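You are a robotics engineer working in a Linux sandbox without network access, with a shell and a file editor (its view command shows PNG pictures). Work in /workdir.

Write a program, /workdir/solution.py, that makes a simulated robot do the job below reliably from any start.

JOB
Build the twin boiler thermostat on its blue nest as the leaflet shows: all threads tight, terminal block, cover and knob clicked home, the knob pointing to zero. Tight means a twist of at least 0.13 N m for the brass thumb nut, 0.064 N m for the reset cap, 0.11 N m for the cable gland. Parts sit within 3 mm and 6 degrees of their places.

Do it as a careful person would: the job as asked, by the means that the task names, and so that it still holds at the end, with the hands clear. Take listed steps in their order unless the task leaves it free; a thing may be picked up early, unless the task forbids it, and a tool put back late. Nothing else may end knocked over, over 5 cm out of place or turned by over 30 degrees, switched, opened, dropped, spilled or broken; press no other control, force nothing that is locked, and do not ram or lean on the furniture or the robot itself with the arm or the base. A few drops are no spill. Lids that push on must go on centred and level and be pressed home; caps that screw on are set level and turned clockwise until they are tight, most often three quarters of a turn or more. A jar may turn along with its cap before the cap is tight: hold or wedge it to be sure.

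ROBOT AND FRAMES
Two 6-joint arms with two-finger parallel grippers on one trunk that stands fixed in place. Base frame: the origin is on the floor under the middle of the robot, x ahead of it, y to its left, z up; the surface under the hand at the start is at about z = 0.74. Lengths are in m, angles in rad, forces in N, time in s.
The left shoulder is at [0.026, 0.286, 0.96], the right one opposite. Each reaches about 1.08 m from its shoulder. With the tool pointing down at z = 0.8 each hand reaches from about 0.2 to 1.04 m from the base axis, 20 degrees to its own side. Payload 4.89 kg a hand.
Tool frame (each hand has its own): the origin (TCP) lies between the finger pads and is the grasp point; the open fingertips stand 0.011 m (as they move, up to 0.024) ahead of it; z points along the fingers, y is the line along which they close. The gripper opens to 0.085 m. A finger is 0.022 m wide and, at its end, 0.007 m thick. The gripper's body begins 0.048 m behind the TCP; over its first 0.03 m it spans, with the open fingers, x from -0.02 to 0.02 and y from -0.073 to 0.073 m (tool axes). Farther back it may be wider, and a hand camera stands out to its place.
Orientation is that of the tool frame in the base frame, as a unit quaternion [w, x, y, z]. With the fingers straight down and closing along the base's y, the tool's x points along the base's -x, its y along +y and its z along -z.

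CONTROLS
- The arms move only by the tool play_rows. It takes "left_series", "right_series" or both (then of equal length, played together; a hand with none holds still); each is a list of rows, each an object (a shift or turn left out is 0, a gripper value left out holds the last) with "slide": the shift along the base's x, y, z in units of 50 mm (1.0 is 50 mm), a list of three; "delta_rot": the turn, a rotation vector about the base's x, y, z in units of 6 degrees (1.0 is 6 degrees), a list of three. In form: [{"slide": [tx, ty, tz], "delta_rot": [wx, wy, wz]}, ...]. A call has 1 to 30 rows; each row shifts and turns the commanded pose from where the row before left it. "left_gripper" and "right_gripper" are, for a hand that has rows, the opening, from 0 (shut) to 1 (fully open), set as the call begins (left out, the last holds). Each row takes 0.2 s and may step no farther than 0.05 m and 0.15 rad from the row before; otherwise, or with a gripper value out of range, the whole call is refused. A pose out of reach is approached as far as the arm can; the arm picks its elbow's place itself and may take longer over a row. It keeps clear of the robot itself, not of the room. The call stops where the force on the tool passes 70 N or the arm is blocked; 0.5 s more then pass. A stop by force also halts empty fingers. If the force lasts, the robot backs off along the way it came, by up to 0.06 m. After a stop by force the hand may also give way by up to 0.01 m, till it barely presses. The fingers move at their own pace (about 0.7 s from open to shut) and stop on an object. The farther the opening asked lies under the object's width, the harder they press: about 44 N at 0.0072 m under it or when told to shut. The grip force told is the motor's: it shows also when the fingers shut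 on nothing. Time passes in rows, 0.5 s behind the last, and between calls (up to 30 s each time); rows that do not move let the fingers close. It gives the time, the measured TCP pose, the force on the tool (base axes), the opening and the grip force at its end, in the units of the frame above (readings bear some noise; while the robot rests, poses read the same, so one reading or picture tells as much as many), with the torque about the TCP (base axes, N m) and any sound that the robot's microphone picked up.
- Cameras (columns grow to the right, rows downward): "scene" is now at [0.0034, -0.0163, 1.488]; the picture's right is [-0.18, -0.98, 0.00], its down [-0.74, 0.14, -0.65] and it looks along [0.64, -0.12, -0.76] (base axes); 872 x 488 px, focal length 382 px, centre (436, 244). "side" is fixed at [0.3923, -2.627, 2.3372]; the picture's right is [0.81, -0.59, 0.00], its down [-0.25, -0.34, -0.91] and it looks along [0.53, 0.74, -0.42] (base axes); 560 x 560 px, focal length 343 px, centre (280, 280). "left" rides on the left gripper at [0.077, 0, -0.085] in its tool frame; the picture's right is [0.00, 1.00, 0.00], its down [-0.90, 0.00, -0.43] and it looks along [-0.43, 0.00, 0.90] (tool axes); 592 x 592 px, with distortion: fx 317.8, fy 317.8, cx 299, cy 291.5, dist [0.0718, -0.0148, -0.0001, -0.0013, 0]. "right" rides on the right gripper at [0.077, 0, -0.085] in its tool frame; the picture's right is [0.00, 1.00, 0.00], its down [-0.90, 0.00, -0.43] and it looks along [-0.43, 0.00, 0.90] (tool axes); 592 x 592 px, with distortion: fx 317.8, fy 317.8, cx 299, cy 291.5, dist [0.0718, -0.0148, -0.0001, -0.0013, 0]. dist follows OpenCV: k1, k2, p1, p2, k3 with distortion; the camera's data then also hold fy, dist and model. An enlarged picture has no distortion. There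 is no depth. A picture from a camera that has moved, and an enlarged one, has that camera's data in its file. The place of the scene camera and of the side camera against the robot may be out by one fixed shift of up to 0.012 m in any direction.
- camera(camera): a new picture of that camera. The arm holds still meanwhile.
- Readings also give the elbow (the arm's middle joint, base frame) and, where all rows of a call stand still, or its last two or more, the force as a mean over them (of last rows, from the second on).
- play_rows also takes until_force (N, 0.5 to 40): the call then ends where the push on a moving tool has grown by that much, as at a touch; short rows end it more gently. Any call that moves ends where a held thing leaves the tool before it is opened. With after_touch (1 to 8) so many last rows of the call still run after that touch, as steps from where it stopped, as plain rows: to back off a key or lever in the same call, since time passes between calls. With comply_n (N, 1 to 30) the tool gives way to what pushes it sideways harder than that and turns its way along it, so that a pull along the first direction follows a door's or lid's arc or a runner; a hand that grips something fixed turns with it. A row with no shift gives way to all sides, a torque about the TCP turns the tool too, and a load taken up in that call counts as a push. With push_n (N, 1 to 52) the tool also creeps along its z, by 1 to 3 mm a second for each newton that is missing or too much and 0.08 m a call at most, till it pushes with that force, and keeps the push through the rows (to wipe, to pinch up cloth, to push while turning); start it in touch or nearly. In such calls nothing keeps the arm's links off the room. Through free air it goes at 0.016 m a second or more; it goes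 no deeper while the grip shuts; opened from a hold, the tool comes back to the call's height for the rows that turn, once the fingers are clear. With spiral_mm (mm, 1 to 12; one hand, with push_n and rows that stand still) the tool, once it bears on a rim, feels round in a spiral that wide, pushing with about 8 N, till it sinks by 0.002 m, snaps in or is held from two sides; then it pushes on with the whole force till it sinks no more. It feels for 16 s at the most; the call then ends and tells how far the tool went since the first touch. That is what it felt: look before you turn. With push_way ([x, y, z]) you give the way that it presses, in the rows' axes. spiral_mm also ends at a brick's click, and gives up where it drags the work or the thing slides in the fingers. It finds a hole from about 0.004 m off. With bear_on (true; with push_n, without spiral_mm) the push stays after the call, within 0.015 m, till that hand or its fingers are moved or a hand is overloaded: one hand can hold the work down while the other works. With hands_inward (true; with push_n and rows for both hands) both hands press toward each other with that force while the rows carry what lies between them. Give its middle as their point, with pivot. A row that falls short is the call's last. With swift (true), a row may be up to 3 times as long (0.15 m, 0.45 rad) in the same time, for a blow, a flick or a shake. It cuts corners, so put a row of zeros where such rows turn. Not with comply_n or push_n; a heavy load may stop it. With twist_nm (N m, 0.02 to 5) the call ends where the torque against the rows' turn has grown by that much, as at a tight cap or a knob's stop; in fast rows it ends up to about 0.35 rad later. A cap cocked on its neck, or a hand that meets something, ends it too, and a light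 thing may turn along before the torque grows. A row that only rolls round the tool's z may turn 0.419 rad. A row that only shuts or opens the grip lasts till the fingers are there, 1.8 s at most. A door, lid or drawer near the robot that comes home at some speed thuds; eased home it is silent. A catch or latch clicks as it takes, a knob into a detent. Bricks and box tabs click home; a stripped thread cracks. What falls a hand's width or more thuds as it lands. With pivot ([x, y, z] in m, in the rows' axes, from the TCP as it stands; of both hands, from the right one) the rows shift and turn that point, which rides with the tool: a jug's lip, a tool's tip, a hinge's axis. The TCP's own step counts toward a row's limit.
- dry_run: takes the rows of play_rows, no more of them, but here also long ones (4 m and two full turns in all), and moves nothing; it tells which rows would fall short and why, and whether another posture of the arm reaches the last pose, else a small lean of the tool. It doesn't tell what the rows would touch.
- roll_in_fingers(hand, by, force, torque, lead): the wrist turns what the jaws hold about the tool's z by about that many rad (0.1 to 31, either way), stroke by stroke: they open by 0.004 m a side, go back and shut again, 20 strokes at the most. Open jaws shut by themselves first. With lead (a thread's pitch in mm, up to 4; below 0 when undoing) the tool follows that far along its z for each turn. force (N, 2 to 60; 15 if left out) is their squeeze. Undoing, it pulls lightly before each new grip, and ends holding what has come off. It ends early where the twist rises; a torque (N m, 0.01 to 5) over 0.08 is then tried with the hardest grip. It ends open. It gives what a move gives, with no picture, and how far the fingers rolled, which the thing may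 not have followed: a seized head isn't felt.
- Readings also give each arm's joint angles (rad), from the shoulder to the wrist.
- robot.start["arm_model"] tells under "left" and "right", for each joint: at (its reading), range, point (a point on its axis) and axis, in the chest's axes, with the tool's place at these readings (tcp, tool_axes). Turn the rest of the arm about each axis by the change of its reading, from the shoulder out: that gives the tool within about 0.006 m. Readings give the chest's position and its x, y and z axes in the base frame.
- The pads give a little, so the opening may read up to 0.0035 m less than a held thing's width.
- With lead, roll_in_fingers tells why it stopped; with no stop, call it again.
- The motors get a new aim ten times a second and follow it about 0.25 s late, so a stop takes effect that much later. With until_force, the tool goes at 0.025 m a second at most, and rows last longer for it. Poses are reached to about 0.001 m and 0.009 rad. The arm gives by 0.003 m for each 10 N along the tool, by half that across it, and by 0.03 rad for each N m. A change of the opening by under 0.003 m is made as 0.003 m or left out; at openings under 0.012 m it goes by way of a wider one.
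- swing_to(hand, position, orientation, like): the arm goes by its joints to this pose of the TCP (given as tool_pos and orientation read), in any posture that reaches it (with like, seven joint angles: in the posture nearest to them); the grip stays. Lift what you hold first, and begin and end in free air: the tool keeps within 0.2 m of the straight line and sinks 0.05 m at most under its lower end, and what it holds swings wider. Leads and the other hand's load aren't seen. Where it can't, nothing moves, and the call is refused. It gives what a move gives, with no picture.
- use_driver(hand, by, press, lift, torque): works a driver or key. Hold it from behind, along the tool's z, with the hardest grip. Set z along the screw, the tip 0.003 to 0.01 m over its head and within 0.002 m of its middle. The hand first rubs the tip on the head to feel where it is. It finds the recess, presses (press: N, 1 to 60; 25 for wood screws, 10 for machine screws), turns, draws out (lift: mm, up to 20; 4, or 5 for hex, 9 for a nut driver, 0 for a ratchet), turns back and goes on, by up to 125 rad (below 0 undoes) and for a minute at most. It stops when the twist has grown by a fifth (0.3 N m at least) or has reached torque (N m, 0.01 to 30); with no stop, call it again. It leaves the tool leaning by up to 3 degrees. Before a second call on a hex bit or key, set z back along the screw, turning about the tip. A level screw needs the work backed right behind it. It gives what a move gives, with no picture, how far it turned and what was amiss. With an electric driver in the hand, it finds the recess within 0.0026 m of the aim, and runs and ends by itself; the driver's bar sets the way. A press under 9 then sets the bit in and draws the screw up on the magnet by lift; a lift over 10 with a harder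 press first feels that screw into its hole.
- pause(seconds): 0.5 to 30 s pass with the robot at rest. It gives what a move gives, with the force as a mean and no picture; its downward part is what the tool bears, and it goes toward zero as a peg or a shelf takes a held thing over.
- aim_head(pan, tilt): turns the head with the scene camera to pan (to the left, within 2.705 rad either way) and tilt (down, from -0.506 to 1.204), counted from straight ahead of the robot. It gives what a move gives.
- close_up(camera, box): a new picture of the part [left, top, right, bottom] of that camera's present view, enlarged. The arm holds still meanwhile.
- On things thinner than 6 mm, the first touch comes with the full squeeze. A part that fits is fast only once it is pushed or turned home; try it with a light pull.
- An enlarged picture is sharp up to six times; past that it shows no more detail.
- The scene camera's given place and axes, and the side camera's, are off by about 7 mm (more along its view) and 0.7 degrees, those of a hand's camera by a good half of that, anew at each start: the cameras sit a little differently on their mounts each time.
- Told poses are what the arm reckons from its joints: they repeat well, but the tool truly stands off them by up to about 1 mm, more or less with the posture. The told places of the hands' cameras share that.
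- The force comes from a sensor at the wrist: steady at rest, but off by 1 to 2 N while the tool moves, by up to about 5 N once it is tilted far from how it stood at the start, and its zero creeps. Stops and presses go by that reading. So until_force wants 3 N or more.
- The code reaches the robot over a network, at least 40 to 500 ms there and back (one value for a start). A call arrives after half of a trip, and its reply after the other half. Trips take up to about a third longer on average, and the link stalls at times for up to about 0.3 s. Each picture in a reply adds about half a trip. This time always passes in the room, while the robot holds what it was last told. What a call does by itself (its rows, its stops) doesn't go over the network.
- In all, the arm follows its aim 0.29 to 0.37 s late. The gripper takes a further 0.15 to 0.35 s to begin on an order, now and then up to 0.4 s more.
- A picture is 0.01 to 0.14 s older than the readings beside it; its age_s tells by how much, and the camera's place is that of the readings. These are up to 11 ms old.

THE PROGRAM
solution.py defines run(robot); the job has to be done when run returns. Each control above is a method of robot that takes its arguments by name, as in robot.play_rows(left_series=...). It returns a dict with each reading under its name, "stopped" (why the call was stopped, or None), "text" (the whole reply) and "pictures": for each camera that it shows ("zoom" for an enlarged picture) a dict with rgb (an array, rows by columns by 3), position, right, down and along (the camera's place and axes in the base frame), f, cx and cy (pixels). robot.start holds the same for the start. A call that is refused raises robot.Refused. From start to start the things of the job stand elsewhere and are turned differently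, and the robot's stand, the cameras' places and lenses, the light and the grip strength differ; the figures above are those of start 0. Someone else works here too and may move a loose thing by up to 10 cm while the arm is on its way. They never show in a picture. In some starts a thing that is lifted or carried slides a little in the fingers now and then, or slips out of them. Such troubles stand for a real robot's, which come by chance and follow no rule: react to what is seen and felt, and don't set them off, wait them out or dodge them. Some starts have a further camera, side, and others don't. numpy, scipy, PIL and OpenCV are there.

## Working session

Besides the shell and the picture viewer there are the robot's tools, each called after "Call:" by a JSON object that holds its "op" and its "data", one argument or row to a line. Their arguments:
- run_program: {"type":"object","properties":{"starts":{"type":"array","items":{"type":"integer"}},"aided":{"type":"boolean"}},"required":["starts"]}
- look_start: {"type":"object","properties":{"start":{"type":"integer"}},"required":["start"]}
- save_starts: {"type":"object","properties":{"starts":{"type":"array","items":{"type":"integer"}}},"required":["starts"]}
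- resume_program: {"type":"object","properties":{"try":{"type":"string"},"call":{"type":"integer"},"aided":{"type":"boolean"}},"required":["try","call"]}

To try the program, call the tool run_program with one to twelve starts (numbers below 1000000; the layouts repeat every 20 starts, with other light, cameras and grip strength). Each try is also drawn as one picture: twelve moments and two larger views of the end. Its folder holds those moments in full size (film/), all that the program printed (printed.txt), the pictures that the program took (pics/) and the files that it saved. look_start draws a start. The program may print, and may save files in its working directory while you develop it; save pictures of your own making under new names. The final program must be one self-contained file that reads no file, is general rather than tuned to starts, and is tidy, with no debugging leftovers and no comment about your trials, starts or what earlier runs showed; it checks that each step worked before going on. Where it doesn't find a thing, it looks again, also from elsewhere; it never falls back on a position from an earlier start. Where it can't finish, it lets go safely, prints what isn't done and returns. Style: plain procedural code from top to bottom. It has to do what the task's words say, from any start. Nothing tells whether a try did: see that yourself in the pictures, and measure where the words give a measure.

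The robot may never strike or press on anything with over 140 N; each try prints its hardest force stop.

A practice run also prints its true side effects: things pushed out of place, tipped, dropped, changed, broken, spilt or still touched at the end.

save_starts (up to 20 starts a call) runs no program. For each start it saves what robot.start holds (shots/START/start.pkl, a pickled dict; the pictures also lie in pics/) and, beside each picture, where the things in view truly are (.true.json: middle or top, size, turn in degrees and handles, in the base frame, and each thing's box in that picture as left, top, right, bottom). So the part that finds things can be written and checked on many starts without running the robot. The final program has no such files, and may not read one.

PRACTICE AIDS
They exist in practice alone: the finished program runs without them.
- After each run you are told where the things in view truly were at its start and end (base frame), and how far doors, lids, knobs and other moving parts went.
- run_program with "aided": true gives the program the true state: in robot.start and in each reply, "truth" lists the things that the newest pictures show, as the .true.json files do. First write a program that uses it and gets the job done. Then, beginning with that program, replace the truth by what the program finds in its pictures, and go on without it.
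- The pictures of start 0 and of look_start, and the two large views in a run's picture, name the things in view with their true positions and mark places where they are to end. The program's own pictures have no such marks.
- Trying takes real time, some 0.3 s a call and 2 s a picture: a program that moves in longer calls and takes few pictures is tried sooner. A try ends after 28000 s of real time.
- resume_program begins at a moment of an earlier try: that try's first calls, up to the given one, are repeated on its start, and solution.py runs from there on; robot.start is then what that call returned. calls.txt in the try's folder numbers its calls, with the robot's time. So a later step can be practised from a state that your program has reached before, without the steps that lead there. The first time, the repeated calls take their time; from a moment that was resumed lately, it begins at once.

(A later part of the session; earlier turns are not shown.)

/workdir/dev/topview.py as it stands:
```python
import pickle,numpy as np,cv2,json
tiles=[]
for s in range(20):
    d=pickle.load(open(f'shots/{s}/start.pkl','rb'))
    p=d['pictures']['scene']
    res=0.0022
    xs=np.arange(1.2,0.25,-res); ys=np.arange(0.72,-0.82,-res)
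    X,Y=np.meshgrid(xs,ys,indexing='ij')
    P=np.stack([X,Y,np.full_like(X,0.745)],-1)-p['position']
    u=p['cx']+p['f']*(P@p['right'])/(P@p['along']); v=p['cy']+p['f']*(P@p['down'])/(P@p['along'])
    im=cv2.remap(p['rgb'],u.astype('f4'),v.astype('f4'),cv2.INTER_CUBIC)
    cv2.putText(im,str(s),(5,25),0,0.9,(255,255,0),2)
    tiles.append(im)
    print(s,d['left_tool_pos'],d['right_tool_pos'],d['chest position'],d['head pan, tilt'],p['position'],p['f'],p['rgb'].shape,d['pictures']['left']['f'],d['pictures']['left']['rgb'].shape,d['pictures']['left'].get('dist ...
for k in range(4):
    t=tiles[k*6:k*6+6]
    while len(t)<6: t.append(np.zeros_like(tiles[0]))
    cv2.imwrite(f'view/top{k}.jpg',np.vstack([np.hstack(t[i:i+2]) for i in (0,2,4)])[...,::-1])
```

View /workdir/view/top0.jpg

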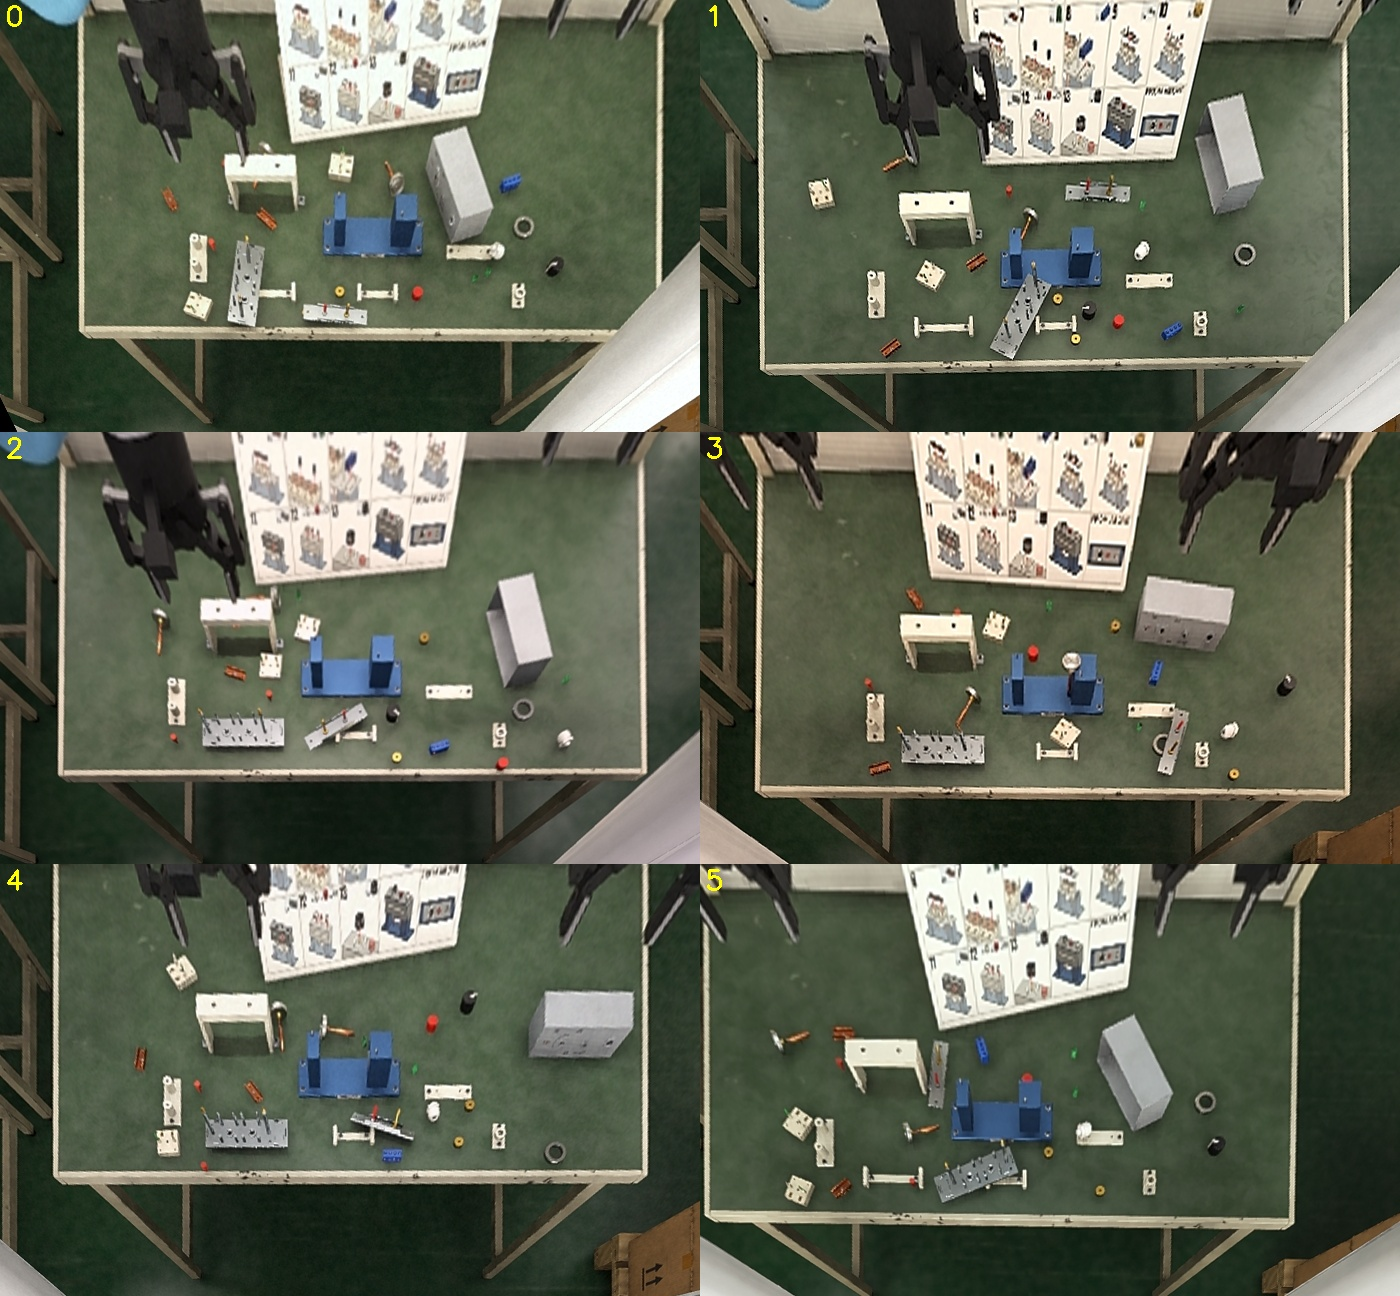

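View /workdir/view/top1.jpg

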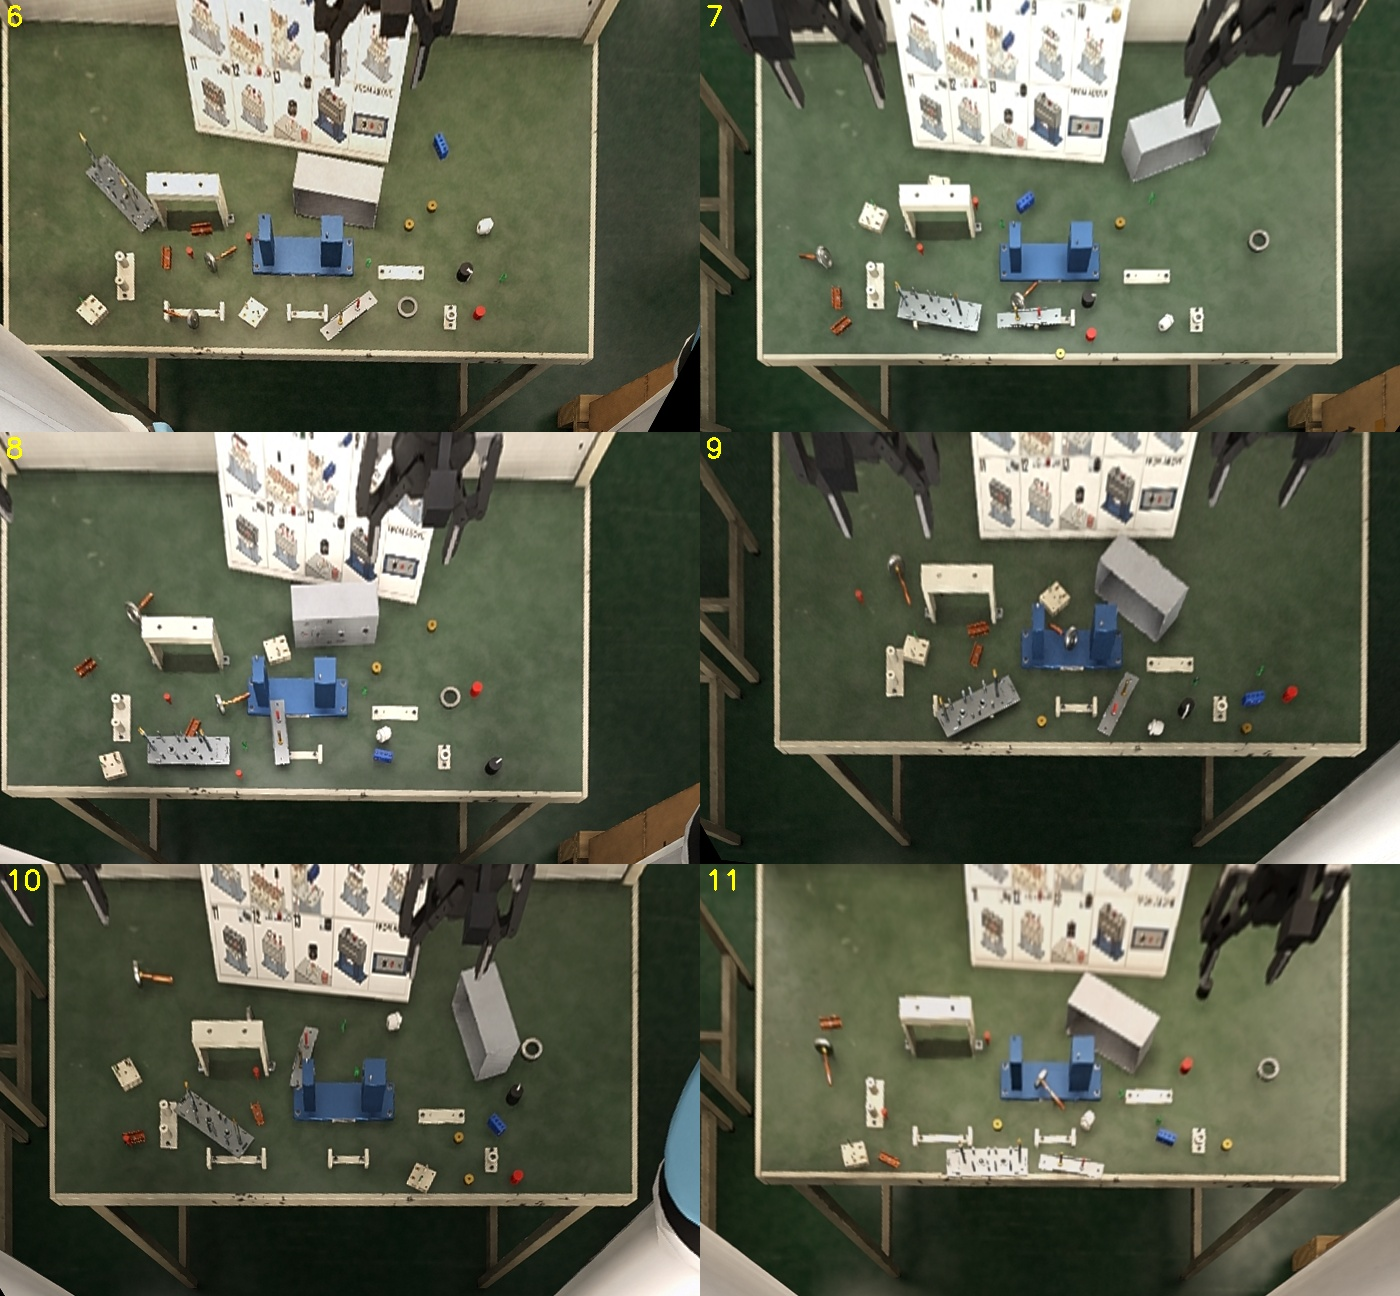

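View /workdir/view/top2.jpg

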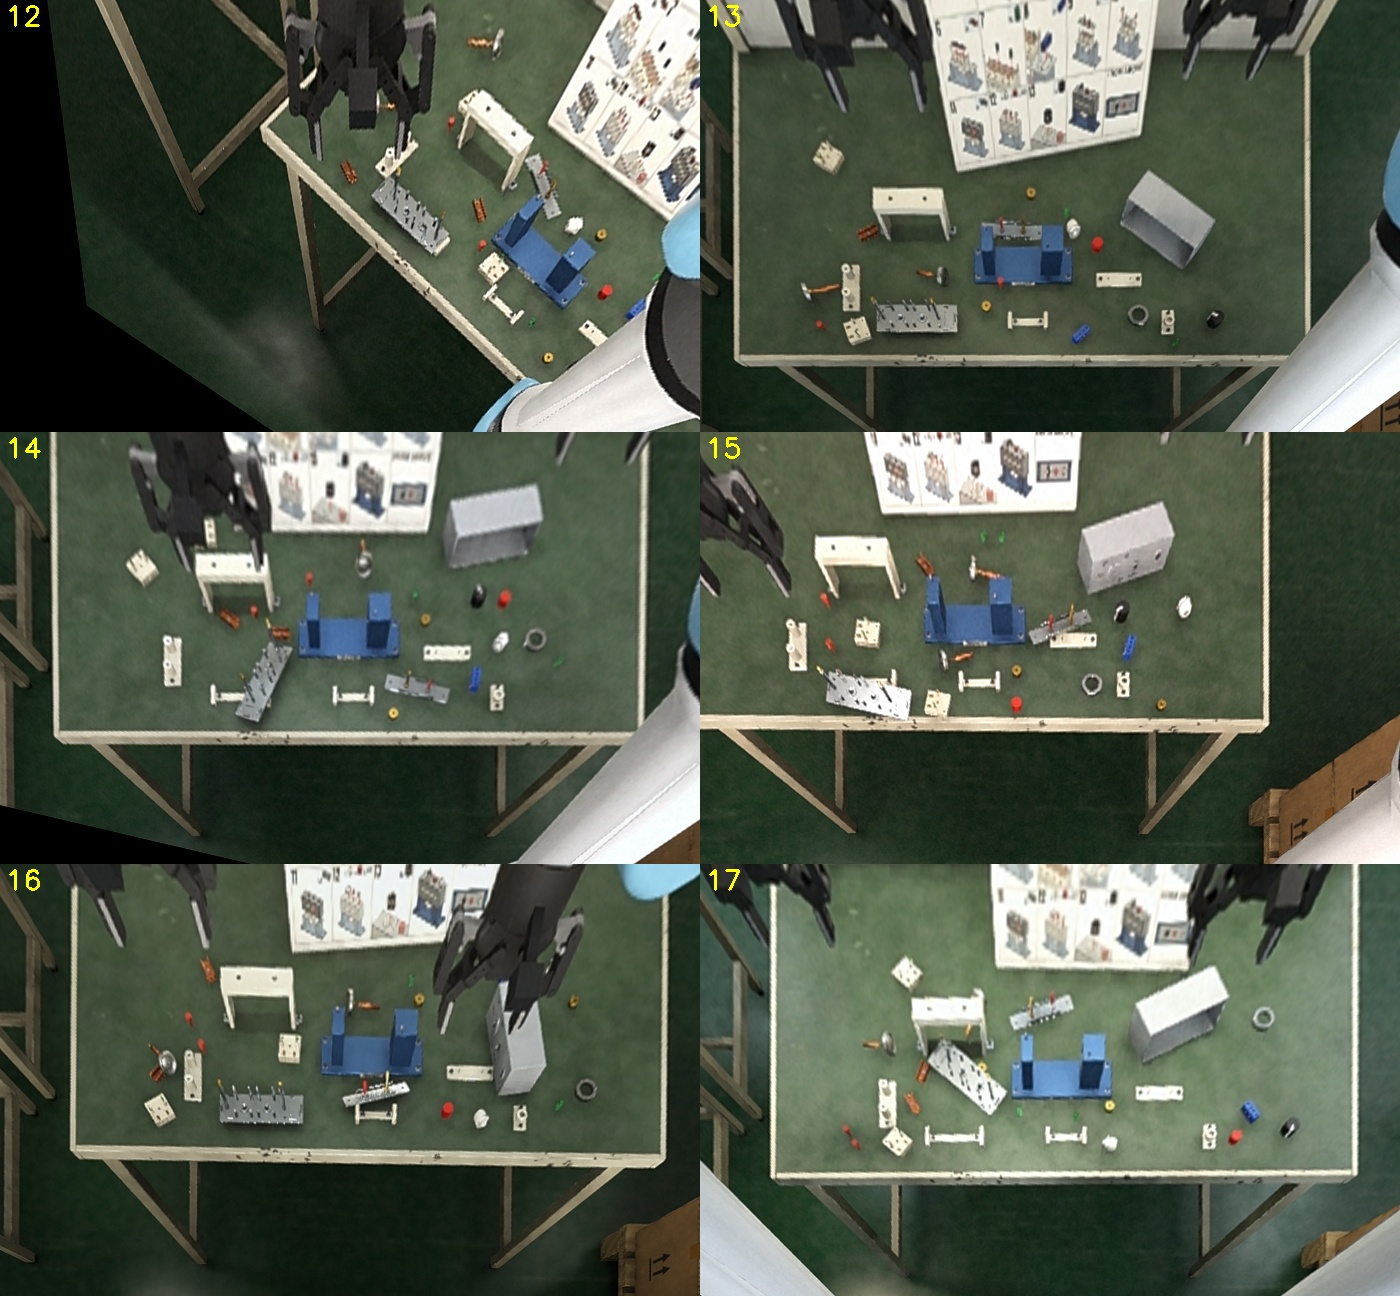

